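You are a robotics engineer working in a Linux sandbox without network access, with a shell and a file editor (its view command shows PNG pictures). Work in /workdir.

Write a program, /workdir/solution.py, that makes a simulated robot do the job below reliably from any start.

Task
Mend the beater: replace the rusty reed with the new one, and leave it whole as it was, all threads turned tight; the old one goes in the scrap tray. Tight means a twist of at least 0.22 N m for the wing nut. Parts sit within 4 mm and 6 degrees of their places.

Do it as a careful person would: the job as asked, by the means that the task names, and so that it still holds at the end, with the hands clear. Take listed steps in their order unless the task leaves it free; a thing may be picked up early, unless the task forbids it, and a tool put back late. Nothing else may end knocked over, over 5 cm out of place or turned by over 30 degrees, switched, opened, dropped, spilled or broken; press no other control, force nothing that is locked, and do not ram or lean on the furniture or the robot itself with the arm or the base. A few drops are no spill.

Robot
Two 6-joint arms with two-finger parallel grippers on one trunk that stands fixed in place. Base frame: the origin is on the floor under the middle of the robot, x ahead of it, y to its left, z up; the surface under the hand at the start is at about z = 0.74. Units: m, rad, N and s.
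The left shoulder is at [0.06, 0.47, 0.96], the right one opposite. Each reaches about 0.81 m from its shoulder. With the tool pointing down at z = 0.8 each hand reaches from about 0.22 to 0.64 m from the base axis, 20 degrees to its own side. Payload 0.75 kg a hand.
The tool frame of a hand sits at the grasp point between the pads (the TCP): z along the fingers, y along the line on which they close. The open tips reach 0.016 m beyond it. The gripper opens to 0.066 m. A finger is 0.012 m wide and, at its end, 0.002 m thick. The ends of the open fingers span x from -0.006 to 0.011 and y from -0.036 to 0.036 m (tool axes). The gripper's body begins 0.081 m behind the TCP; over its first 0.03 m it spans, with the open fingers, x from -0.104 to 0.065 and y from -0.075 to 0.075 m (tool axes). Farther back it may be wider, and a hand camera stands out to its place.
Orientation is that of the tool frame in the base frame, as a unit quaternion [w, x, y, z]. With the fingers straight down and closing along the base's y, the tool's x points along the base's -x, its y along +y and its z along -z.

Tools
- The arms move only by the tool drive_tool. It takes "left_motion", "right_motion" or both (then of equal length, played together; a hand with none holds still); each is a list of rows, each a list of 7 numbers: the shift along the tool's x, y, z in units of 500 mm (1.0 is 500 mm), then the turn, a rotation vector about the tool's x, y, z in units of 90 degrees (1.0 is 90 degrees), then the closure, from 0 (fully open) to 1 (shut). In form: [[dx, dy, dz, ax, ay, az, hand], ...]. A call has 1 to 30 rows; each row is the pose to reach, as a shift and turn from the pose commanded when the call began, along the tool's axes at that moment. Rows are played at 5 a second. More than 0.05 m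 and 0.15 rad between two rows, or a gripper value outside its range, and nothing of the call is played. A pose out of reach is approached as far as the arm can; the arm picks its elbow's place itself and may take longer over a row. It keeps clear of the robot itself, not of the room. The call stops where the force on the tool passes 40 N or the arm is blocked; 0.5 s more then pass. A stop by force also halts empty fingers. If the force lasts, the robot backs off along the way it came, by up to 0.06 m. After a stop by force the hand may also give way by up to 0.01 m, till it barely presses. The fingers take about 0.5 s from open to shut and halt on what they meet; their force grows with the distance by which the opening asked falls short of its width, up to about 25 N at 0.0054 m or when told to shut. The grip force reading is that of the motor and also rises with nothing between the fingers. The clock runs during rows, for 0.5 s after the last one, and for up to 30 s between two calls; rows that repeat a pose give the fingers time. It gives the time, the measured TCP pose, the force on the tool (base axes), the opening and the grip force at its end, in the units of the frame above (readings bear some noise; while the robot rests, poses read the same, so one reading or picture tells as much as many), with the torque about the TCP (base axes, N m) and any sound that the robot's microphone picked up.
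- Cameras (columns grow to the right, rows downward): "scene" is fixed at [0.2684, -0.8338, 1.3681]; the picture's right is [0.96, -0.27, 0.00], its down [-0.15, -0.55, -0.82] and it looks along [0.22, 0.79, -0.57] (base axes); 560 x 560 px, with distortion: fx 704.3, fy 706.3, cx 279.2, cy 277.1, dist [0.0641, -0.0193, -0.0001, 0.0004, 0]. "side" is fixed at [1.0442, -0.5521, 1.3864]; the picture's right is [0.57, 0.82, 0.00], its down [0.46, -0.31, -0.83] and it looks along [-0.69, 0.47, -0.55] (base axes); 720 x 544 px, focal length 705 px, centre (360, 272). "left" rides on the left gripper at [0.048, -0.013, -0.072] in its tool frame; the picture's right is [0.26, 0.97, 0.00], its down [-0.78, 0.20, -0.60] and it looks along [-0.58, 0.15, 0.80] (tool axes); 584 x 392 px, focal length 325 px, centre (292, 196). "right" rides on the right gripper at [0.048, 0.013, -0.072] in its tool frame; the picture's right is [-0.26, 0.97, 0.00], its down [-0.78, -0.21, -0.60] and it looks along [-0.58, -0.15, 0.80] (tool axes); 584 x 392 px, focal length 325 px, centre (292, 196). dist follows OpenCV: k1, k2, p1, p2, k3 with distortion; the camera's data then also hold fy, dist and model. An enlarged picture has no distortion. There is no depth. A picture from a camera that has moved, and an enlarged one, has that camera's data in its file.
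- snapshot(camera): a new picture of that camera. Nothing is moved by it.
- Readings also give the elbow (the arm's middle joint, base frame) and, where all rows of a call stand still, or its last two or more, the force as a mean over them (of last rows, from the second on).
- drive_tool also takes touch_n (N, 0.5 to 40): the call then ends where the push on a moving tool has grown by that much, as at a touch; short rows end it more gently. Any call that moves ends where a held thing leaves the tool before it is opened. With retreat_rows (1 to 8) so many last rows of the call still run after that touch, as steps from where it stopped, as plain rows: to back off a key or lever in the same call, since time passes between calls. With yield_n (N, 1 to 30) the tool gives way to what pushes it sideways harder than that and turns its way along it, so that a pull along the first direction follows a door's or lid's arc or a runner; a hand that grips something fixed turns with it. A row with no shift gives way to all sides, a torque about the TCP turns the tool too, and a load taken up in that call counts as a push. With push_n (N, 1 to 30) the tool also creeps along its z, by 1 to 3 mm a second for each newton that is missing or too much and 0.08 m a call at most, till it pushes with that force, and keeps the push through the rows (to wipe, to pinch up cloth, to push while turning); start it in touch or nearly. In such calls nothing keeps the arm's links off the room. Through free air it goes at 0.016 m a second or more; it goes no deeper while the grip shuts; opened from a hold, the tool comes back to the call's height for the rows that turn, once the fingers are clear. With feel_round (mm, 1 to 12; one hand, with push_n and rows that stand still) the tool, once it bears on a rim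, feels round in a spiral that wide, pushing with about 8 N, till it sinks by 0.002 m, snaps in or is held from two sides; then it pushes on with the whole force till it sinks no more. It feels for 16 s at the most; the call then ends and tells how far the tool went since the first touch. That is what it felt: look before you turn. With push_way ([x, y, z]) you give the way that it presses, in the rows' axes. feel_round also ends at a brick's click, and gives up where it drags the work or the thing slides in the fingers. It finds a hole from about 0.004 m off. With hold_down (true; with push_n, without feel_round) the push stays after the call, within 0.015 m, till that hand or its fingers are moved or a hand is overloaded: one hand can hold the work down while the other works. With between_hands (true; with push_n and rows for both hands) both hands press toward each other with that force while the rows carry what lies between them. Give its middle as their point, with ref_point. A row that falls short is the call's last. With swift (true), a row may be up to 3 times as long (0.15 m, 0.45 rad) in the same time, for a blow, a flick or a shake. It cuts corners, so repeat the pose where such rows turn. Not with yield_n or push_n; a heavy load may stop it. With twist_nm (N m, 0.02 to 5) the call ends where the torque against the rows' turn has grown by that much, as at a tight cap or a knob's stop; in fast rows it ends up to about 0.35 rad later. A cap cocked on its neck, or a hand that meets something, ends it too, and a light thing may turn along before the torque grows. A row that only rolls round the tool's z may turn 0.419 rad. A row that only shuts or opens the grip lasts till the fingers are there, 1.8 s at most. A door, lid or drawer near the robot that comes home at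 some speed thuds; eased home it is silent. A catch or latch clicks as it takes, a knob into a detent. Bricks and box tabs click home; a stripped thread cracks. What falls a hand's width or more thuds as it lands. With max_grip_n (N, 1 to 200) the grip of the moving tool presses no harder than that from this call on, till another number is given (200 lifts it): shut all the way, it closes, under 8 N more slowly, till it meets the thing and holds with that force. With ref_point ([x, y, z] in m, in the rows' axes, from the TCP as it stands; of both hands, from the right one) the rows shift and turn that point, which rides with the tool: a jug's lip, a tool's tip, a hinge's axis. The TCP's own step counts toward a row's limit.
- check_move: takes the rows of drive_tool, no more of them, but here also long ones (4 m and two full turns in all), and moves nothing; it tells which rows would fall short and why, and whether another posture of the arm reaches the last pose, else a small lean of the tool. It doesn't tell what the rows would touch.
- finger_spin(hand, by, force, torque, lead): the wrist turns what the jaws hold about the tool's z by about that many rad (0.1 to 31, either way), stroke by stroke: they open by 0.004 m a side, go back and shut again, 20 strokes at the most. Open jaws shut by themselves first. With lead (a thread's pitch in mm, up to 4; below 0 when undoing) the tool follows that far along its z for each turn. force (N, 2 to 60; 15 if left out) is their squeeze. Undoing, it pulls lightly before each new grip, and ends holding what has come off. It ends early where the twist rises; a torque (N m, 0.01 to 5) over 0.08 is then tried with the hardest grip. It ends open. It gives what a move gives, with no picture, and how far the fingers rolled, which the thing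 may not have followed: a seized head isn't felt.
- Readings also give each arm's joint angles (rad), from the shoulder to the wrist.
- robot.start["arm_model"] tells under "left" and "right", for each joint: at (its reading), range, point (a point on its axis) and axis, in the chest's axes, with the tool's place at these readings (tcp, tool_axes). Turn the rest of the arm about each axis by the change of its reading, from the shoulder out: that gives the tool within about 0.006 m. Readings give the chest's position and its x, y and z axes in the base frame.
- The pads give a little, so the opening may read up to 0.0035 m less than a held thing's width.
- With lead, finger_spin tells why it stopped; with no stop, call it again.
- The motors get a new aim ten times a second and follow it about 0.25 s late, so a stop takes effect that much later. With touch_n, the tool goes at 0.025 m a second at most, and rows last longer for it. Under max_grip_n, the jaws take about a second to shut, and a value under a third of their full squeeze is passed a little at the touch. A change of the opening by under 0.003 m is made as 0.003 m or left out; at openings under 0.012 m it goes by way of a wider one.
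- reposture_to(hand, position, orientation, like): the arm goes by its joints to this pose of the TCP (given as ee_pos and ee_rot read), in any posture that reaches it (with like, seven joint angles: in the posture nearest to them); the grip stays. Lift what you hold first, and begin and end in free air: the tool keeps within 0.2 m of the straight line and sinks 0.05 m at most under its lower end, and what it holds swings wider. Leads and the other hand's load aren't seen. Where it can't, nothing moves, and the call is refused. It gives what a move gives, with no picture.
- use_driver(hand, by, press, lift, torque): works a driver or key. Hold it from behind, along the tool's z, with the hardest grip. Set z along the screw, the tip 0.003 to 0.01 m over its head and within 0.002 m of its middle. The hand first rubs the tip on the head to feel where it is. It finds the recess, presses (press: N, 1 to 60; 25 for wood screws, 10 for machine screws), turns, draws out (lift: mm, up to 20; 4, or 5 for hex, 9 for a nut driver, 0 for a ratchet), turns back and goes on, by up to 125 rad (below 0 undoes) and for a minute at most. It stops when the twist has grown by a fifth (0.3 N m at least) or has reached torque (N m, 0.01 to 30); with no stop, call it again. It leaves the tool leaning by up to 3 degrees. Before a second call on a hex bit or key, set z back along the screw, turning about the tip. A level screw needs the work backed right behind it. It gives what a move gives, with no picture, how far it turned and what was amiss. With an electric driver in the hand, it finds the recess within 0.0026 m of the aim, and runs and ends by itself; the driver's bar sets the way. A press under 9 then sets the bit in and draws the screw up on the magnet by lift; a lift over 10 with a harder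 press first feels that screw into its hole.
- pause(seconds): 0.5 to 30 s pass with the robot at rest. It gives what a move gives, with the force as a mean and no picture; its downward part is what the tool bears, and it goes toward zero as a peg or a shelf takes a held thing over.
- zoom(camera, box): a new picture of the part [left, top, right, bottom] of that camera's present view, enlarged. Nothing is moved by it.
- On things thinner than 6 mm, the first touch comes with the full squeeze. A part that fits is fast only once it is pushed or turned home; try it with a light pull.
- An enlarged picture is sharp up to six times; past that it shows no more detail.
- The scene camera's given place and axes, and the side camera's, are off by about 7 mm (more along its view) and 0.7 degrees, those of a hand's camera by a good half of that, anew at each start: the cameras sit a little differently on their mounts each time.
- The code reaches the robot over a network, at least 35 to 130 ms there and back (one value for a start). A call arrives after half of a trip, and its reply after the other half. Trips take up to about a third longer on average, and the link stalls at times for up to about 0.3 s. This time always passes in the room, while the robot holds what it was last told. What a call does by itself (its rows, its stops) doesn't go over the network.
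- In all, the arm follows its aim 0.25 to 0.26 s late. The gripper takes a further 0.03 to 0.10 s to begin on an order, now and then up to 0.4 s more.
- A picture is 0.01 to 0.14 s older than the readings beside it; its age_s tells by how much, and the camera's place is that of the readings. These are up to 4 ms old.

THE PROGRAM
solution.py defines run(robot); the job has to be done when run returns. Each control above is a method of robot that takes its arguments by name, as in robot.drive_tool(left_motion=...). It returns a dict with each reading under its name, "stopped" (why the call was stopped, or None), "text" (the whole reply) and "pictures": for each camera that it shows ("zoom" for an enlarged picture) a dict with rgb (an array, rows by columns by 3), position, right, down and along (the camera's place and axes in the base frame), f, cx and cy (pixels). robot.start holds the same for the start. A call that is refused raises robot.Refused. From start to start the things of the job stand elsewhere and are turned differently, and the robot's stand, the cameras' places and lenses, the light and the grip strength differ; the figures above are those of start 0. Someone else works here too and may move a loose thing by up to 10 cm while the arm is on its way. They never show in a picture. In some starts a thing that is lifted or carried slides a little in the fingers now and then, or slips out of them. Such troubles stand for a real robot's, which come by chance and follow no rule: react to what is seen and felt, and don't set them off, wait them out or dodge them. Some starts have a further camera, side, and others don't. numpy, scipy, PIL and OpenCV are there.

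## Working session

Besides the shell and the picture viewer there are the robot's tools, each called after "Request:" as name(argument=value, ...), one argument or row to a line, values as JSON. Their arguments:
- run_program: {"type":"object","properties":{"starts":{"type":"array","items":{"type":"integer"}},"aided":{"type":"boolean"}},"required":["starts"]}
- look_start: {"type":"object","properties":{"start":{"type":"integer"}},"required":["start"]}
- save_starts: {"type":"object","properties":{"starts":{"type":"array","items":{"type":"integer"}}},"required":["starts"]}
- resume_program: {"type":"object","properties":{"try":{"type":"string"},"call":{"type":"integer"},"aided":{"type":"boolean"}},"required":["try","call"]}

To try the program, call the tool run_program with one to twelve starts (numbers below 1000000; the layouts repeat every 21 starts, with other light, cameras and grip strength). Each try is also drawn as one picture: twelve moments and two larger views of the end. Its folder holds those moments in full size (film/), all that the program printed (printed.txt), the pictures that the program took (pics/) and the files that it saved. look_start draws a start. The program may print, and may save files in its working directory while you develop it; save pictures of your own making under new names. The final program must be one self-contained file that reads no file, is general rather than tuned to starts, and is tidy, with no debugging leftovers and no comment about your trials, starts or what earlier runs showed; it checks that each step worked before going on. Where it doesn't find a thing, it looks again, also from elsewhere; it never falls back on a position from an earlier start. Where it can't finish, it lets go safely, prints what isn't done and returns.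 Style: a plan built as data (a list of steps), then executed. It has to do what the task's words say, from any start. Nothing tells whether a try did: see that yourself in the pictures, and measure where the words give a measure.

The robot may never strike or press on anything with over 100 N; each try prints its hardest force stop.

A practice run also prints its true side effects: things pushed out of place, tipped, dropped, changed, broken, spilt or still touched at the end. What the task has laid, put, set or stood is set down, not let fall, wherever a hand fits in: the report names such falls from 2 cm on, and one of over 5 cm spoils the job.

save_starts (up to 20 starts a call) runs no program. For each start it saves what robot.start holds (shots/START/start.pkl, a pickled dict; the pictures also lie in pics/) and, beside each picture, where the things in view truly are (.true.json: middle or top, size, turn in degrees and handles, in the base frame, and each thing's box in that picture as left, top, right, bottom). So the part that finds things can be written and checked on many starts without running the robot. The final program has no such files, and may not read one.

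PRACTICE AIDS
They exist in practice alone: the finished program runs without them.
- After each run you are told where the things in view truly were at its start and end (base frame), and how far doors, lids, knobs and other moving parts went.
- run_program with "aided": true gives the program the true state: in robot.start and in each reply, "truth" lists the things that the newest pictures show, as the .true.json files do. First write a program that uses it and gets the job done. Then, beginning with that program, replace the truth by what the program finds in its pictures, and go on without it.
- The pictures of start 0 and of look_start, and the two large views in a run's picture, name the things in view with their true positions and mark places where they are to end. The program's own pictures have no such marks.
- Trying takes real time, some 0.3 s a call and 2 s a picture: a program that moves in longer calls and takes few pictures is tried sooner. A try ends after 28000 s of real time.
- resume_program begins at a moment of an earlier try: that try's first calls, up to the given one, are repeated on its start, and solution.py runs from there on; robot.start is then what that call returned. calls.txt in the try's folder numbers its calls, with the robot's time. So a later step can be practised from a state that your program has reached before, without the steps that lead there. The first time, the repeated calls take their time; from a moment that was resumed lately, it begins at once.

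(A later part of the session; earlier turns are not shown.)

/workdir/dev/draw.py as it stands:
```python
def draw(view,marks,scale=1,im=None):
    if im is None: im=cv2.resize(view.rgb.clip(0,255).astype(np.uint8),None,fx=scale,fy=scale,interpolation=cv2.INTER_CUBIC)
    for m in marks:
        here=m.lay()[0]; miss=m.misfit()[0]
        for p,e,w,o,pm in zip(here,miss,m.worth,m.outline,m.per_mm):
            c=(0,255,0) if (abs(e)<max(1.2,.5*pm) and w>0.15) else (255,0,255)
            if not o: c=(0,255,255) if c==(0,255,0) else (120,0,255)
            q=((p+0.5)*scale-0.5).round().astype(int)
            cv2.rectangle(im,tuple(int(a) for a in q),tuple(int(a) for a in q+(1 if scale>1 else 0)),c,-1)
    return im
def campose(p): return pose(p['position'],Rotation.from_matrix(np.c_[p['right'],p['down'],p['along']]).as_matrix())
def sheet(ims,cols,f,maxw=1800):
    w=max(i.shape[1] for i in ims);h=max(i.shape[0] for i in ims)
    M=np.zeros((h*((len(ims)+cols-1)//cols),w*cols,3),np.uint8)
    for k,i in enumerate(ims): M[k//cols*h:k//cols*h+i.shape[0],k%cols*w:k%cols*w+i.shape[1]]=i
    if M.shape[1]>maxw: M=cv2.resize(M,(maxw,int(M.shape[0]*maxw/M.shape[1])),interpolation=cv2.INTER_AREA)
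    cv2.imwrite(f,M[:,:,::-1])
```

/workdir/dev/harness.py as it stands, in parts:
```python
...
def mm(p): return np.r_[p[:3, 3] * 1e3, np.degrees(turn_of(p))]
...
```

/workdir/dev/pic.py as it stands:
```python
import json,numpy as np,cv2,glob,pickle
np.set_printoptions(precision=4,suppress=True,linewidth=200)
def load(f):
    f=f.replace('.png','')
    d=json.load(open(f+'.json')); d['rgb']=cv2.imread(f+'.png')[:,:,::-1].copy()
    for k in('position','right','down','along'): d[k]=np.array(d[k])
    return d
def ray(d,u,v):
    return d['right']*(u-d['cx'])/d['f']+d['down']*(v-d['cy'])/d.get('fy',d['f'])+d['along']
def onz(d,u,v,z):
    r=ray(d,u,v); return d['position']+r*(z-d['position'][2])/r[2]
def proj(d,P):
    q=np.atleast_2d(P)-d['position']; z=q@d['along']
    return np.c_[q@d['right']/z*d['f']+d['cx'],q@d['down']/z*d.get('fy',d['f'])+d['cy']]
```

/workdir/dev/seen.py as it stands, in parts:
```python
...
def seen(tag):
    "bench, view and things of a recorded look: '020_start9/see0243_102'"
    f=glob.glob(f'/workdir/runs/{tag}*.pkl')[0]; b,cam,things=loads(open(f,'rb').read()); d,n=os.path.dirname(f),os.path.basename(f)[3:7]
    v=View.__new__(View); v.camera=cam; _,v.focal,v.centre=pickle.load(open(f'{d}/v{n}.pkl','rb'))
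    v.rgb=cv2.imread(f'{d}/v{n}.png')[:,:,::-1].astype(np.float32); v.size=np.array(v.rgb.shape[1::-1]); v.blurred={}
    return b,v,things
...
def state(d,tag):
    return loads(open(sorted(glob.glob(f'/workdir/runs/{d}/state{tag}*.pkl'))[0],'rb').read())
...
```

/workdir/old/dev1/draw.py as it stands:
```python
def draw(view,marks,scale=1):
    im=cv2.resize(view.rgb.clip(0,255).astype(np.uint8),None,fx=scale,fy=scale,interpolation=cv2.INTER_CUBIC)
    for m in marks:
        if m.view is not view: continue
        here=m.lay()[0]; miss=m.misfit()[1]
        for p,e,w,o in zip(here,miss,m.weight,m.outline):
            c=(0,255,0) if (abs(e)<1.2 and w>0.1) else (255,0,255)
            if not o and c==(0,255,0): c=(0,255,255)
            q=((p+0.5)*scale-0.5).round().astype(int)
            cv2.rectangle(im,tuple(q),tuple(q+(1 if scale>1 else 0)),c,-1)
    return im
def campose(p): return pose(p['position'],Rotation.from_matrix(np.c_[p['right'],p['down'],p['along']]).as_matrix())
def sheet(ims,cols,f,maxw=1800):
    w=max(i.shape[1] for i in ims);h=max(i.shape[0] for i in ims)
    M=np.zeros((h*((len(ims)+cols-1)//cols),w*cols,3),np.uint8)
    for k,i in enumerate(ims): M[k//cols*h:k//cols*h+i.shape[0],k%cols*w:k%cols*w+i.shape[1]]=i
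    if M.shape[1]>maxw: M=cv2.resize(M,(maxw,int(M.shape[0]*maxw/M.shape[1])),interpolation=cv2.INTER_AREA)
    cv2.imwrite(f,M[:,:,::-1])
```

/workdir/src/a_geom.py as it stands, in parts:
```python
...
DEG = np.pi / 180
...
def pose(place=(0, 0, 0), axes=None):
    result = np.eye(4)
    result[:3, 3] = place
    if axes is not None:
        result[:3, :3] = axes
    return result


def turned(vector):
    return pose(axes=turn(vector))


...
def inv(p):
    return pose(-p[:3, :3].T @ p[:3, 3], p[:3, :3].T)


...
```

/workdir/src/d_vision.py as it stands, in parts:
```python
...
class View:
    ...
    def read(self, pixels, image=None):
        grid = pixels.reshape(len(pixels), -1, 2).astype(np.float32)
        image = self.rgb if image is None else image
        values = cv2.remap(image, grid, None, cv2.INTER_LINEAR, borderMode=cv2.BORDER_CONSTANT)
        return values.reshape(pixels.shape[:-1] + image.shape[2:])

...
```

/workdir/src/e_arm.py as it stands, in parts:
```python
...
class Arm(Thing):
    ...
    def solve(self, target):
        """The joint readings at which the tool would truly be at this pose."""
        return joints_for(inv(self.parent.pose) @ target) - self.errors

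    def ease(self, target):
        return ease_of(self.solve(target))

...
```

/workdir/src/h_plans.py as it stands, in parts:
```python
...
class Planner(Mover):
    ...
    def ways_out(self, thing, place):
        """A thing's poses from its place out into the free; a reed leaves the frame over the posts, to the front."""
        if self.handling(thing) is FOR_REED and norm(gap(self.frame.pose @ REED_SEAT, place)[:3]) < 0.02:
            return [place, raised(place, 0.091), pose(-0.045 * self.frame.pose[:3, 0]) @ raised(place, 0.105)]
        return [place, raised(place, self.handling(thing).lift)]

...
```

```bash
cd /workdir; cat src/b_shapes.py src/f_bench.py; cat dev/seen.py
```

```text
# ---------------------------------------------------------------- shapes

class Part:
    """A convex piece: its planes, dots along its edges and, if it has a colour to be known by, those edges."""

    def __init__(self, corners, colour=None, rounding=0.0):
        self.corners = np.asarray(corners, float) * MM
        self.colour, self.rounding = colour, rounding * MM
        hull = ConvexHull(self.corners)
        self.planes = np.unique(hull.equations.round(6), axis=0)
        edges = []
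        for i, others in enumerate(hull.neighbors):
            for j in others:
                n1, n2 = hull.equations[i, :3], hull.equations[j, :3]
                if i < j and n1 @ n2 < 0.999:
                    a, b = set(hull.simplices[i]) & set(hull.simplices[j])
                    edges.append([self.corners[a], self.corners[b], n1, n2])
        self.edges = np.reshape(edges if colour else [], (-1, 4, 3))
        dots = np.concatenate([np.linspace(a, b, min(int(norm(b - a) / 0.018), 20) + 2) for a, b, _, _ in edges])
        self.dots = dots[np.unique((dots / 0.004).round(), axis=0, return_index=True)[1]]


class Solids:
    """Shapes at their poses, gathered to measure the room round them."""

    def __init__(self, solids):
        parts = [(part, where, back) for shape, where in solids for back in [inv(where)] for part in shape]
        self.planes = np.concatenate([part.planes @ back for part, _, back in parts])
        self.firsts = np.cumsum([0] + [len(part.planes) for part, _, _ in parts[:-1]])
        self.dots = np.concatenate([at(where, part.dots) for part, where, _ in parts])
        self.low, self.high = self.dots.min(axis=0) - 0.04, self.dots.max(axis=0) + 0.04

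    def distance(self, points):
        heights = self.planes[:, :3] @ points.T + self.planes[:, 3:]
        return np.maximum.reduceat(heights, self.firsts).min(initial=0.04)

    def room(self, other):
        """At least so far apart are the two; below zero they overlap."""
        return min(a.distance(b.dots[np.all((b.dots > a.low) & (b.dots < a.high), axis=1)])
                   for a, b in ((self, other), (other, self)))


def box(xs, ys, zs, colour=None, rounding=0.0):
    """A box from its spans in mm; a single number stands for plus and minus that much."""
    spans = [(-s, s) if np.isscalar(s) else s for s in (xs, ys, zs)]
    return Part(list(itertools.product(*spans)), colour, rounding)


def rod(y, *rings):
    """A round piece of metal, from the radius and the height of each of its rings."""
    angles = np.linspace(0, 2 * np.pi, 20, endpoint=False)
    return Part([(radius * np.cos(a), y + radius * np.sin(a), z) for a in angles for radius, z in rings], "metal")


def bar(low, high, colour):
    """One of a reed's two long bars, with its chamfers."""
    outline = [(6, low + 2), (6, high - 2), (4, high), (4, low)]
    return Part([(s * x, y, z) for x, z in outline for s in (-1, 1) for y in (-114, 114)], colour)


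def reed_shape(colour):
    return [bar(0, 14, colour), bar(76, 90, colour), box(2, 112, (14, 76))]


def wing(side):
    outline = [(6, 3), (11.7, 3), (20, 11.5), (20, 18.1), (17.3, 20.9), (12.1, 20.9), (6, 11.7)]
    return Part([(x, side * y, z) for y, z in outline for x in (-1.9, 1.9)], "metal", 0.4)


def tumbled(roll):
    """The cap's pose on the table when it has rolled about its length by so many degrees."""
    height = 0.012 * abs(np.cos(roll * DEG)) + 0.017 * abs(np.sin(roll * DEG))
    return pose(Z * height, turn(Y * roll * DEG)) @ pose(-0.012 * Z)


def leaflet(foot, ys):
    return Part([(foot + x, y, z) for x, z in ((0, 0), (195, 275), (350, 275), (350, 0)) for y in ys])


def finger(side):
    """A finger in the tool's frame, with the hand shut."""
    def blade(*sections):
        return [(x, side * y, z) for xs, ys, z in sections for x in xs for y in ys]
    tip, middle = ((-1.4, 8.6), (-0.4, 1.1), 15.4), ((-15.2, 16.4), (3.2, 18.9), -25)
    return [Part(blade(tip, middle), "dark"), Part(blade(middle, ((-24, 26), (3, 27), -42), ((-24, 26), (3, 27), -70)))]


# The things of the job have their origin under their middle, y along their length and z up.
FRAME = [box(45, 150.2, (0, 16.3), "wood", 1.8),
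         box(17, 116, (16, 42.5), "wood", 0.6),
         box(17, (116, 142), (16, 111), "wood", 0.8),
         box(17, (-142, -116), (16, 111), "wood", 0.8),
         *(rod(y, (3, 111), (3, 145.3), (2.1, 147)) for y in (129, -129))]
CAP = [box(17, 146, (0, 24), "wood", 0.5)]
NUT = [rod(0, (7.3, 0), (7.3, 11)), wing(1), wing(-1)]
BLOCK = [box(28, 70, (0, 10), "wood", 1), box(18.5, 70, (10, 28), "wood", 0.6)]
TRAY = [box(62.5, 135, (0, 25), "grey", 1)]

PALM = [box(25, 76, (-100, -72)), box(45, 38, (-215, -81)), box((-105, 66), 26, (-150, -81)),
        box((30, 68), 34, (-100, -62))]
LINKS = {1: [box((-35, 85), 45, (0, 335))], 2: [box(35, 40, (-30, 325))]}

# Room that the arms leave alone, from the table's top: the table and the robot's own stand, and,
# from where the beater is found, the leaflets that lean back behind it and the other work beyond the tray.
FURNITURE = [box((100, 1200), 1000, (-100, 0)), box((-250, 175), 620, (0, 97)), box((-250, -70), 70, (0, 800))]
NEIGHBOURS = [leaflet(105, (-400, 175)), leaflet(180, (175, 900)),
              box((-100, 300), (437, 900), (0, 140)), box((-260, 300), (415, 900), (0, 25))]


# ---------------------------------------------------------------- the bench and how it is watched

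TABLE_HEIGHT = 0.74
CAP_SEAT, REED_SEAT, BLOCK_SEAT = pose(Z * 0.111), pose(Z * 0.030), pose(Z * 0.010)
STUD_SPAN, STUD_TOP, THREAD_TOP, NUT_SEAT = 0.129, 0.147, 0.141, 0.135
MOVED, NUDGED = doubts(22, yaw=7), doubts(5, yaw=2)
CELL, MAP_CORNER, MAP_SIZE = 0.005, np.array([0.1, -0.6]), (140, 240)


def corners(things):
    return np.concatenate([at(thing.pose, part.corners) for thing in things for part in thing.shape])


class Mat:
    """A map of where the bare mat has been seen."""

    cells = np.dstack([np.moveaxis(np.indices(MAP_SIZE), 0, 2) * CELL + MAP_CORNER, np.full(MAP_SIZE, TABLE_HEIGHT)])

    def __init__(self):
        self.bare = np.zeros(MAP_SIZE, np.uint8)

    def add(self, view):
        colours = view.read(view.pixels(self.cells), cv2.GaussianBlur(view.rgb, (0, 0), 1.2))
        green = (likeness("mat", colours) > 0.7) & (colours[..., 1] > 35)
        self.bare |= cv2.morphologyEx(green.astype(np.uint8), cv2.MORPH_OPEN, np.ones((3, 3)))

    def add_under(self, thing):
        own = at(inv(thing.pose), self.cells)[..., :2]
        self.bare |= np.all(np.abs(own) < thing.shape[0].corners[:, :2].max(axis=0) + 0.012, axis=2)

    def margins(self, shape, places):
        """How far inside the mat a shape stays at each of these poses."""
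        bare = cv2.morphologyEx(self.bare, cv2.MORPH_CLOSE, np.ones((3, 3)))
        depth = cv2.distanceTransform(np.pad(bare, 1), cv2.DIST_L2, 5)[1:-1, 1:-1] * CELL
        dots, places = np.concatenate([part.dots for part in shape]), np.array(places)
        points = dots @ places[:, :2, :3].transpose(0, 2, 1) + places[:, None, :2, 3]
        cells = np.clip(((points - MAP_CORNER) / CELL).round().astype(int), 0, np.array(MAP_SIZE) - 1)
        return depth[cells[..., 0], cells[..., 1]].min(axis=1)


class Bench:
    """The arms, the cameras and the things of the job."""

    def __init__(self, robot):
        self.belief = belief = Belief()
        self.link, self.mat = Link(robot, belief), Mat()
        self.arms = self.left, self.right = self.link.arms
        picture = robot.start["pictures"]["scene"]
        axes = Rotation.from_matrix(np.c_[picture["right"], picture["down"], picture["along"]]).as_matrix()
        self.scene = Thing(belief, "scene camera", value=pose(picture["position"], axes), doubt=doubts(5, 5, 0.5, 0.5))
        self.scene.loosen(doubts(up=9), own_axes=True)
        self.lenses = {camera: View(robot.start["pictures"][camera.name.split()[0]], camera)
                       for camera in (self.scene, self.left.camera, self.right.camera)}
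        self.table = Thing(belief, "table", value=pose(Z * TABLE_HEIGHT), doubt=doubts(up=1.5))
        self.frame = Thing(belief, "beater", FRAME, self.table)
        self.cap = Thing(belief, "cap", CAP, self.frame, CAP_SEAT, doubts(0.1))
        self.nuts = {name: Thing(belief, name + " nut", NUT, self.frame, pose((0, y, NUT_SEAT)), doubts(yaw=3))
                     for name, y in (("left", STUD_SPAN), ("right", -STUD_SPAN))}
        self.old_reed = Thing(belief, "rusty reed", reed_shape("dark"), self.frame, REED_SEAT, doubts(0.3))
        self.block = Thing(belief, "reed block", BLOCK, self.table)
        self.new_reed = Thing(belief, "new reed", reed_shape("blue"), self.block, BLOCK_SEAT,
                              doubts(0.7, 0.3, 0.3, 0.3))
        self.tray = Thing(belief, "scrap tray", TRAY, self.table)
        for thing in (self.frame, self.block, self.tray):
            self.mark_found(thing, False)

    def mark_found(self, thing, found):
        for other in self.belief.things:
            if other.rides_on(thing):
                other.found = bool(found)

    def base_of(self, thing):
        """What stands on the table, or is held, and bears a thing."""
        return thing if thing.parent is self.table or thing.parent in self.arms else self.base_of(thing.parent)

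    def group(self, thing):
        """What is looked for to tell where a thing is."""
        if thing is self.frame:
            return [thing] + [self.cap] * (self.cap.parent is thing and self.cap.found)
        if thing is self.block:
            return [self.new_reed] * (self.new_reed.parent is thing) + [thing]
        return [thing]

    def view(self, camera, points=None):
        """A new picture; with points, enlarged round them as far as that shows more."""
        name, lens = camera.name.split()[0], self.lenses[camera]
        if points is not None:
            pixels = np.clip(lens.pixels(points), 0, lens.size)
            scale = lens.focal[0] / np.linalg.norm(points - camera.pose[:3, 3], axis=1).mean()
            times = min((lens.size / (np.ptp(pixels, axis=0) + 0.03 * scale)).min(), 3000 / scale, 6)
            if times > 1.25:
                half = lens.size / times / 2
                middle = np.clip((pixels.min(axis=0) + pixels.max(axis=0)) / 2, half, lens.size - half)
                window = [int(v) for v in np.r_[middle - half, middle + half].round()]
                return View(self.link.call("zoom", camera=name, box=window)["pictures"]["zoom"], camera)
        return View(self.link.call("snapshot", camera=name)["pictures"][name], camera)

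    def see(self, view, things, need=0.72):
        """Take in what the view tells of things that belong together; gives whether they showed."""
        sighting = in_view(view, things) and sight(view, things)
        good = bool(sighting) and sighting.is_good(need)
        if good:
            self.belief.restore(sighting.state)
        return good

    def see_again(self, view, thing, doubt, pivot=None, need=0.72):
        """The same for a thing that may have been moved by about so much; it takes clear signs to believe that."""
        before, things, fits = self.belief.state(), self.group(thing), []
        if not in_view(view, things):
            return False
        for share in (0, 0.2, 1, 0.25):
            self.belief.restore(before)
            if share == 0.25:                         # once more, from where the widest fit took it
                thing.value = fits[-1][0].state[0][self.belief.things.index(thing)]
            thing.loosen(share * doubt, pivot)
            fits.append((sight(view, things), self.belief.state(), need if share <= 0.2 else max(need, 0.8)))
            if fits[0][0].share > 0.96 and fits[0][0].surprise < 8:
                break
        fits = [(fit, state) for fit, state, least in fits if fit.is_good(least)]
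        best = max((fit.score for fit, _ in fits), default=0)
        self.belief.restore(next((state for fit, state in fits if fit.score + 0.1 * fit.count + 3 > best), before))
        return bool(fits) and self.see(view, things, need)

    def lies(self, part, parent, value):
        """The ways in which a part may have come to lie about a pose on its parent, each with its doubt."""
        if part.shape is NUT:
            return [(value @ turned(Z * yaw * DEG), doubts(1.5, 2, 2, 20)) for yaw in (0, 60, 120)]
        if part is not self.cap:
            return [(value, doubts(2, 2, 2, 2))]
        if parent is self.frame:                      # home, or caught on the studs
            return [(CAP_SEAT, doubts(1, 1, 0.5, 0.5))] + [
                (raised(CAP_SEAT, 0.022) @ turned(X * tilt * DEG), doubts(3, 10, 4, 2)) for tilt in (-6, 0, 6)]
        place = flat(*at(value, 0.012 * Z)[:2], 0, yaw_of(value))
        return [(place @ tumbled(roll), doubts(8, 0.5, 0.3, 3)) for roll in (0, 90)] + [
            (raised(place, 0.006) @ tumbled(roll), doubts(8, 7, 6, 3)) for roll in range(0, 180, 30)]

    def tell_faces(self, view):
        """Tell the cap's grooved underside from its plain top; gives whether the view shows either well enough."""
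        cap = self.cap
        facing = unit(at(inv(cap.pose), view.camera.pose[:3, 3]) - 0.012 * Z)[2]
        along, across = np.mgrid[-100:101:5, -14:15] * MM
        points = at(cap.pose, np.dstack([across, along, np.full(along.shape, 0.012 + 0.0125 * np.sign(facing))]))
        shown = view.inside(view.pixels(points)) & ~view.hidden(points.reshape(-1, 3), 0.002).reshape(along.shape)
        rows = points[shown.all(axis=1)]
        if abs(facing) < 0.4 or len(rows) < 12:
            return False
        shade = np.median(np.log(view.read(view.pixels(rows)).sum(axis=2) + 10), axis=0)
        grooved = min(shade[:4].max(), shade[-4:].max()) - shade[7:-7].min() > 0.15
        if grooved == (facing > 0):
            cap.value = cap.value @ tumbled(180)
        return True

    def share_in_tray(self, view, colour):
        """How much of what a view shows within the tray's rim has a colour."""
        points = at(self.tray.pose, np.mgrid[-48:49:4, -120:121:4, 26:27].reshape(3, -1).T * MM)
        pixels = view.pixels(points)
        shown = view.inside(pixels) & ~view.hidden(points, 0.004)
        colours = view.read(pixels[None], cv2.GaussianBlur(view.rgb, (0, 0), 1.2))[0]
        return np.sum((likeness(colour, colours) > 0.85) & shown) / max(shown.sum(), 100)

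    def hubs(self, view, near, reach):
        """Poses where a view shows something like a nut's top, a ring round a dark hole; the likeliest first."""
        offsets = np.moveaxis(np.mgrid[-reach:reach:MM, -reach:reach:MM], 0, 2)
        points = np.dstack([offsets + near[:2, 3], np.full(offsets.shape[:2], self.table.pose[2, 3] + 0.011)])
        picture = np.log(view.read(view.pixels(points))[..., ::2].sum(axis=2) + 30)
        radius = np.hypot(*np.mgrid[-10:11, -10:11])
        hole, ring, round_it = (cv2.filter2D(picture, -1, zone / zone.sum())
                                for zone in (radius < 2.3, (radius > 4) & (radius < 6.5), (radius > 8) & (radius < 10)))
        score, found = np.minimum(ring - hole, 2 * (ring - round_it) + 0.3), []
        for nut in self.nuts.values():
            score[np.linalg.norm(points - nut.pose[:3, 3], axis=2) < 0.02 * nut.found] = 0
        while len(found) < 5 and score.max() > 0.1:
            found.append(points.reshape(-1, 3)[np.argmax(score)])
            score[np.linalg.norm(points - found[-1], axis=2) < 0.01] = 0
        return [flat(*point, yaw * DEG) for point in found for yaw in range(0, 180, 30)]

    def search(self, view, thing, near, reach):
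        """Look for a thing that stands on the table, outward from a pose."""
        before, small = self.belief.state(), thing.shape is NUT
        if small:
            places, doubt = self.hubs(view, near, reach), doubts(1.5, yaw=12)
        else:
            shifts, yaws = np.arange(-4, 5) * 0.12, np.array([0, 40, -40, 90]) * DEG
            steps = [step for step in itertools.product(shifts, shifts, yaws) if np.hypot(*step[:2]) <= reach]
            steps.sort(key=lambda step: np.hypot(*step[:2]) + 0.12 * abs(step[2]))
            places, doubt = [pose((x, y, 0)) @ near @ turned(Z * yaw) for x, y, yaw in steps], doubts(44, yaw=14)
        self.mark_found(thing, True)

        def tried(value, spread):
            self.belief.restore(before)
            thing.place(value, spread, self.table)
            if not view.inside(view.pixels(thing.pose[:3, 3]), -40):
                return None
            sighting = sight(view, self.group(thing))
            self.belief.restore(sighting.state)
            sighting.value = thing.value
            outline = sum(Marks(view, part, anywhere=True).outline.sum() for part in self.group(thing))
            whole = sighting.count > 0.4 * outline and thing.pose[0, 3] > 0.19
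            return sighting if whole and sighting.count > (20 if small else 40) and sighting.share > 0.45 else None

        best = None
        for place in places:
            if 0.19 < place[0, 3] < 0.7 and (small or not (best and best.share > 0.87)):
                first = tried(flat(*place[:2, 3], 0, yaw_of(place)), doubt)
                if first:
                    lies = [(first.value, 0.3 * doubt)]
                    if thing is self.cap:
                        lies = self.lies(thing, self.table, first.value)
                    best = max(filter(None, [best, first] + [tried(*lie) for lie in lies]), key=lambda s: s.score)
        found = best is not None and best.share > 0.72
        self.belief.restore(best.state if found else before)
        self.mark_found(thing, found)
        return found
exec(open('/workdir/dev/env.py').read())
import os
def seen(tag):
    "bench, view and things of a recorded look: '020_start9/see0243_102'"
    f=glob.glob(f'/workdir/runs/{tag}*.pkl')[0]; b,cam,things=loads(open(f,'rb').read()); d,n=os.path.dirname(f),os.path.basename(f)[3:7]
    v=View.__new__(View); v.camera=cam; _,v.focal,v.centre=pickle.load(open(f'{d}/v{n}.pkl','rb'))
    v.rgb=cv2.imread(f'{d}/v{n}.png')[:,:,::-1].astype(np.float32); v.size=np.array(v.rgb.shape[1::-1]); v.blurred={}
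    return b,v,things
def shown(b,v,g,scale=1):
    st=b.belief.state(); b.belief.restore(g.state); im=draw(v,g.marks,scale); b.belief.restore(st); return im
def moved(b,v,g,t):
    st=b.belief.state(); rel=inv(v.camera.pose)@t.pose; b.belief.restore(g.state); d=err(v.camera.pose@rel,t.pose); b.belief.restore(st); return d
def raw2(d,n,state):
    d='/workdir/runs/'+d; b=loads(open(glob.glob(f'{d}/{state}*.pkl')[0],'rb').read()); name,focal,centre=pickle.load(open(f'{d}/v{n:04d}.pkl','rb'))
    L={i:r for i,t,k,r in pickle.load(open(d+'/log.pkl','rb'))}; r=L[max(i for i in L if i<=n and 'left_ee_pos' in L[i])]
    for a in b.arms: a.read(r)
    b.truth={t['name']:t for t in L[n].get('truth',r.get('truth',[]))}
    cam=[t for t in b.belief.things if t.name==name][0]
    return b,View(dict(f=focal[0],fy=focal[1],cx=centre[0]+.5,cy=centre[1]+.5,rgb=cv2.imread(f'{d}/v{n:04d}.png')[:,:,::-1]),cam)
def state(d,tag):
    return loads(open(sorted(glob.glob(f'/workdir/runs/{d}/state{tag}*.pkl'))[0],'rb').read())
def plan_view(b,extra=(),k=1200):
    "top view: x up, y left"
    im=np.zeros((int(.6*k),int(1.1*k),3),np.uint8); px=lambda p:np.c_[(.55-p[:,1])*k,(.7-p[:,0])*k].astype(np.int32)
    for p in px(b.mat.cells[b.mat.bare>0]): cv2.circle(im,tuple(map(int,p)),4,(30,80,30),-1)
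    S=[(s,(255,255,255)) for t in b.belief.things if t.name not in ROBOT_PARTS for s in t.solids()]+[(s,(90,90,255)) for s in b.keep_out+[(FURNITURE[1:],b.table.pose)]]+[(s,(255,200,0)) for s in extra]
    for (shape,where),c in S:
        for part in shape: cv2.polylines(im,[cv2.convexHull(px(at(where,part.corners)))],True,c,1)
    return im
```

View /workdir/runs/031_start318/film.png

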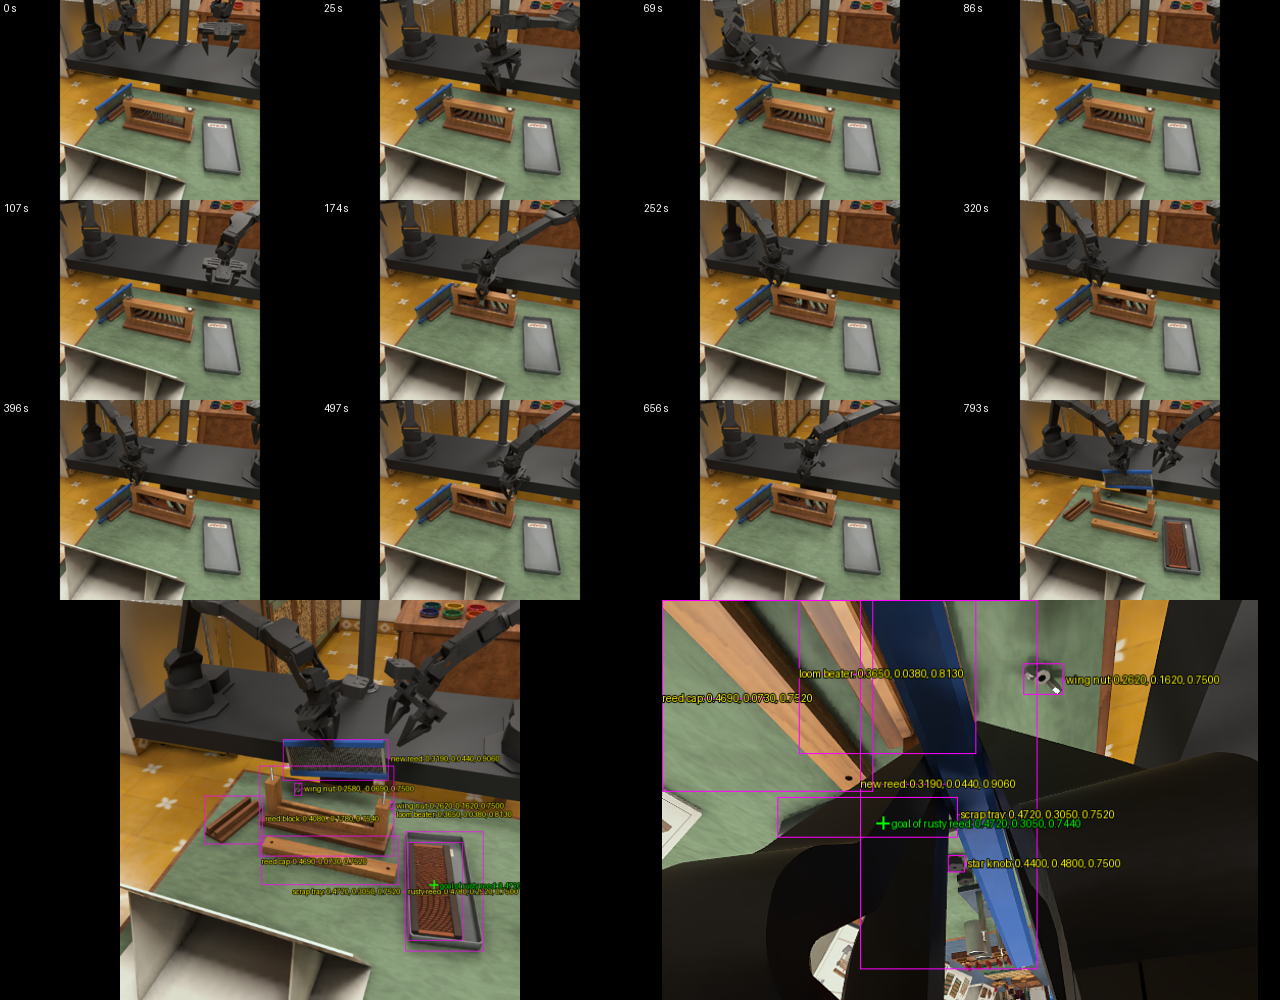

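```bash
cd /workdir; export OMP_NUM_THREADS=1 OPENBLAS_NUM_THREADS=1; cat dev/env.py | head -30; cat > /tmp/a1.py <<'E'
exec(open('/workdir/dev/seen.py').read())
b=state('031_start318','R_271')
r=b.new_reed; arm=r.parent
print(mm(b.frame.pose), mm(r.value), mm(inv(arm.grasp.tool)))
for yaw in (0,180):
    seat=b.seat(r)@turned(Z*yaw*DEG)
    for p in b.ways_out(r,b.frame.pose@seat):
        print(yaw,[ (np.round(arm.solve(p@t),2), round(arm.ease(p@t),2)) for t in (inv(r.value),arm.grasp.tool)])
E
python /tmp/a1.py; for d in runs/030_start3* runs/031_start3*; do awk -v d=$d '/shut_on/{name=$4" "$5; w0=""} /see_load/{ if(name ~ /reed/){ if(w0=="") w0=$4; else if($4!=w0){print d,name,w0,$0; w0=$4}}}' $d/trace.txt; done; ls runs/031_start318/pics | tail -5; grep -n -B3 -A3 -i "refus\|farther" runs/031_start323/calls.txt | cut -c1-300 | head -30
```

```text
import glob,sys
sys.path.insert(0,'/workdir/dev')
from pic import load
import pickle,json,time
for f in sorted(glob.glob('/workdir/src/*.py')): exec(compile(open(f).read(),f,'exec'))
exec(open('/workdir/dev/draw.py').read())
np.set_printoptions(precision=2,suppress=True,linewidth=200)
def harness():
    exec(open('/workdir/dev/harness.py').read().split('_see, _view, _k')[0],globals())
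harness()
[365.45  41.51 738.2   -0.     0.    -2.35] [   7.83   -5.6    81.48  125.27 -126.12  -11.58] [  20.76    0.     68.23  117.56 -117.56  -18.62]
0 [(array([ 0.99,  0.99,  0.67,  0.09,  1.44, -0.6 ]), np.float64(0.12)), (array([ 0.98,  0.8 ,  1.09,  0.16,  1.01, -0.69]), np.float64(0.37))]
0 [(array([ 0.99,  1.07,  0.2 ,  0.09,  1.83, -0.55]), np.float64(-0.35)), (array([ 0.98,  0.72,  0.93,  0.14,  1.25, -0.64]), np.float64(0.38))]
0 [(array([ 1.06,  0.84,  0.61,  0.08,  1.65, -0.51]), np.float64(0.06)), (array([ 1.05,  0.61,  1.07,  0.12,  1.2 , -0.57]), np.float64(0.52))]
180 [(array([ 1.07,  1.23,  0.2 , -0.15,  1.81,  2.62]), np.float64(-0.35)), (array([ 1.08,  1.27,  0.2 , -0.18,  1.98,  2.6 ]), np.float64(-0.35))]
180 [(array([ 1.07,  1.09,  0.2 , -0.15,  1.95,  2.6 ]), np.float64(-0.35)), (array([ 1.08,  1.13,  0.2 , -0.19,  2.11,  2.58]), np.float64(-0.35))]
180 [(array([ 1.14,  1.06,  0.2 , -0.15,  1.99,  2.66]), np.float64(-0.35)), (array([ 1.15,  1.1 ,  0.2 , -0.17,  2.15,  2.65]), np.float64(-0.35))]
runs/030_start303 new reed w0.0065 217 see_load True w0.0035 [  3.66   0.85  52.46 126.53 126.26   0.4 ]
runs/030_start308 new reed w0.0067 225 see_load True w0.0056 [   4.03   -0.18   63.56 -127.21 -126.73    0.13]
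runs/031_start302 new reed w0.0071 262 see_load True w0.0059 [  21.61    0.45   61.34  118.2  -118.07  -16.9 ]
runs/031_start313 new reed w0.0069 274 see_load True w0.0064 [  13.94    1.74   67.52 -122.24 -121.89   13.17]
runs/031_start314 new reed w0.0065 289 see_load True w0.0054 [   3.01   -0.54   63.86 -127.21 -127.31   -0.57]
runs/031_start314 new reed w0.0054 300 see_load True w0.0044 [   2.57   -1.08   57.36 -126.91 -127.36   -1.1 ]
runs/031_start315 new reed w0.0066 286 see_load True w0.0064 [   2.76   -1.19   67.48 -126.71 -126.47   -1.02]
runs/031_start318 new reed w0.007 270 see_load True w0.0097 [  10.8    -3.3    81.85  123.82 -125.39  -10.45]
runs/031_start323 new reed w0.007 252 see_load True w0.0112 [   7.93   -0.08   85.9  -122.06  121.48  -11.63]
308_right.png
311_zoom.json
311_zoom.png
312_right.json
312_right.png
```

```bash
cd /workdir; sed -n '/^\[9\]/,/^\[10\]/p' runs/031_start323/trace.txt; sed -n '/^\[9\]/,/^\[10\]/p' runs/031_start316/trace.txt; ls runs/031_start323 | grep stateR;  cat runs/031_start323/calls.txt | sed -n 268,300p | cut -c1-200
```

```text
[9] set the new reed in the frame call 228 t 655
236 shut_on right new reed w0.007
238 see_load True w0.007 [  22.16    0.35   65.73  117.16 -116.99  -18.93]
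241 see_load True w0.007 [  22.51    0.29   66.27  117.46 -117.7   -18.19]
242 see_load True w0.007 [  22.41    0.14   66.12  117.5  -117.7   -18.21]
245 see_load True w0.007 [  22.33    0.39   66.66  117.36 -117.48  -17.82]
246 see_load True w0.007 [  20.78    0.24   66.37  117.49 -117.69  -17.78]
252 see_load True w0.0112 [   7.93   -0.08   85.9  -122.06  121.48  -11.63]
253 see_load True w0.0112 [   8.48   -0.8    86.99 -122.04  121.78  -10.55]
258 see_load True w0.0112 [   8.39   -0.89   85.94 -122.1   121.97  -10.18]
259 see_load True w0.0112 [   8.61   -0.89   85.39 -122.14  121.81   -9.97]
262 see_load True w0.0112 [   8.69   -1.19   85.7  -121.56  122.25   -9.54]
263 see_load True w0.0112 [   8.68   -0.93   85.52 -121.62  122.32   -9.7 ]
269 see_load True w0.0112 [   8.84   -1.38   85.49 -121.36  122.18   -9.26]
270 see_load True w0.0112 [   8.76   -1.08   85.57 -121.5   122.22   -9.56]
270 align [-0.7   0.57  1.72  0.2   0.57  1.61]
275 see_load True w0.0112 [   8.75   -1.42   85.63 -121.45  121.93   -9.35]
276 see_load True w0.0112 [   8.73   -1.05   85.56 -121.54  122.06   -9.68]
278 see_load True w0.0112 [   8.68   -1.31   85.67 -121.52  121.85   -9.57]
279 see_load True w0.0112 [   8.61   -0.94   84.82 -121.62  122.02   -9.74]
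282 see_load True w0.0112 [   8.59   -0.84   84.95 -121.71  121.98   -9.94]
283 see_load True w0.0112 [   8.45   -0.97   84.91 -121.74  121.83   -9.86]
287 see_load True w0.0112 [   8.37   -1.09   84.77 -121.69  121.75   -9.88]
288 see_load True w0.0112 [   8.34   -1.08   85.14 -121.75  121.64   -9.93]
288 align [-0.78  0.38 -1.07  0.03  0.38 -0.99]
290 see_load True w0.0112 [   8.36   -1.36   85.34 -121.61  121.64   -9.71]
291 see_load True w0.0112 [   8.35   -0.76   84.91 -121.74  121.85  -10.05]
293 see_load True w0.0112 [   8.31   -0.87   84.9  -121.65  121.85   -9.94]
294 see_load True w0.0112 [   8.16   -1.08   85.1  -121.63  121.78   -9.9 ]
299 see_load True w0.0112 [   7.98   -1.4    85.23 -121.59  121.51   -9.76]
300 see_load True w0.0112 [   7.79   -1.22   85.22 -121.67  121.51   -9.94]
300 align [-0.63  0.66  0.21 -0.3   0.65 -0.66]
302 see_load True w0.0112 [   8.05   -1.21   85.32 -121.8   121.61   -9.77]
303 see_load True w0.0112 [   8.05   -1.22   85.27 -121.77  121.67   -9.78]
[10] put the cap back call 308 t 829
[9] set the new reed in the frame call 242 t 664
255 shut_on right new reed w0.0067
257 see_load True w0.0067 [   2.82    0.12   69.51 -126.94 -127.13    1.09]
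260 see_load True w0.0067 [  3.4   -0.02  70.66 127.   127.32  -0.11]
261 see_load True w0.0067 [  3.28  -0.03  70.15 126.93 127.14  -0.28]
264 see_load True w0.0067 [  3.22  -0.12  70.08 127.02 127.27  -0.2 ]
265 see_load True w0.0067 [  3.25  -0.2   70.03 127.15 127.09  -0.17]
270 see_load True w0.0067 [  3.29  -0.14  70.06 127.1  127.09  -0.28]
270 align [0.63 0.22 0.29 0.83 0.22 0.72]
276 see_load True w0.0067 [  3.23  -0.31  70.22 127.11 127.22  -0.1 ]
277 see_load True w0.0067 [  3.2   -0.18  70.05 127.09 127.08  -0.18]
279 see_load True w0.0067 [  3.07  -0.09  70.21 127.03 127.13  -0.42]
280 see_load True w0.0067 [  3.06   0.01  70.16 127.   127.09  -0.48]
285 see_load True w0.0067 [  3.12  -0.03  70.03 126.95 127.19  -0.52]
286 see_load True w0.0067 [  3.11   0.06  69.99 126.96 127.14  -0.56]
286 TROUBLE ('the new reed has caught on the frame',) fit_reed>fit>enter>g>align
291 see_load True w0.0067 [  5.07   0.14  70.15 127.11 127.37  -1.06]
292 see_load True w0.0067 [   5.03   -0.08   70.17 -127.15 -127.39    0.91]
295 see_load True w0.0067 [  4.87  -0.13  70.45 127.28 127.24  -0.79]
296 see_load True w0.0067 [  4.98  -0.19  70.5  127.32 127.23  -0.75]
298 see_load True w0.0067 [   5.04   -0.24   70.41 -127.32 -127.23    0.71]
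299 see_load True w0.0067 [  5.07  -0.18  70.42 127.33 127.22  -0.74]
299 align [ 0.12 -0.93 -0.17  0.15 -0.93 -0.05]
305 see_load True w0.0067 [  4.95  -0.13  70.37 127.19 127.35  -0.78]
306 see_load True w0.0067 [  4.83  -0.15  70.31 127.25 127.31  -0.76]
308 see_load True w0.0067 [  4.86   0.04  70.16 127.02 127.51  -1.04]
309 see_load True w0.0067 [  4.71   0.12  69.99 127.05 127.46  -1.04]
311 see_load True w0.0067 [  4.48   0.12  69.66 127.1  127.39  -0.99]
312 see_load True w0.0067 [  4.48   0.12  69.66 127.13 127.39  -0.95]
312 align [-0.6   0.73  0.34  0.55  0.72  0.39]
314 see_load True w0.0067 [  4.3    0.1   69.57 127.18 127.33  -0.91]
315 see_load True w0.0067 [   4.21    0.12   69.31 -127.17 -127.36    0.77]
[10] put the cap back call 320 t 830
stateR_253.pkl
268 754.0 s drive_tool
269 754.0 s zoom
270 756.1 s snapshot
271 761.3 s drive_tool
272 763.6 s drive_tool
273 766.0 s drive_tool
274 767.6 s drive_tool
275 767.6 s zoom
276 769.8 s snapshot
277 775.5 s drive_tool
278 775.6 s zoom
279 781.6 s snapshot
280 782.8 s drive_tool
281 783.8 s drive_tool
282 783.8 s zoom
283 787.7 s snapshot
284 788.9 s drive_tool
285 789.8 s drive_tool
286 790.8 s drive_tool
287 790.8 s zoom
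288 794.7 s snapshot
289 798.4 s drive_tool
290 798.4 s zoom
291 802.0 s snapshot
292 803.4 s drive_tool
293 803.4 s zoom
294 807.2 s snapshot
295 811.1 s drive_tool
296 812.1 s drive_tool
297 813.1 s drive_tool
298 814.0 s drive_tool
299 814.1 s zoom
300 818.1 s snapshot
```

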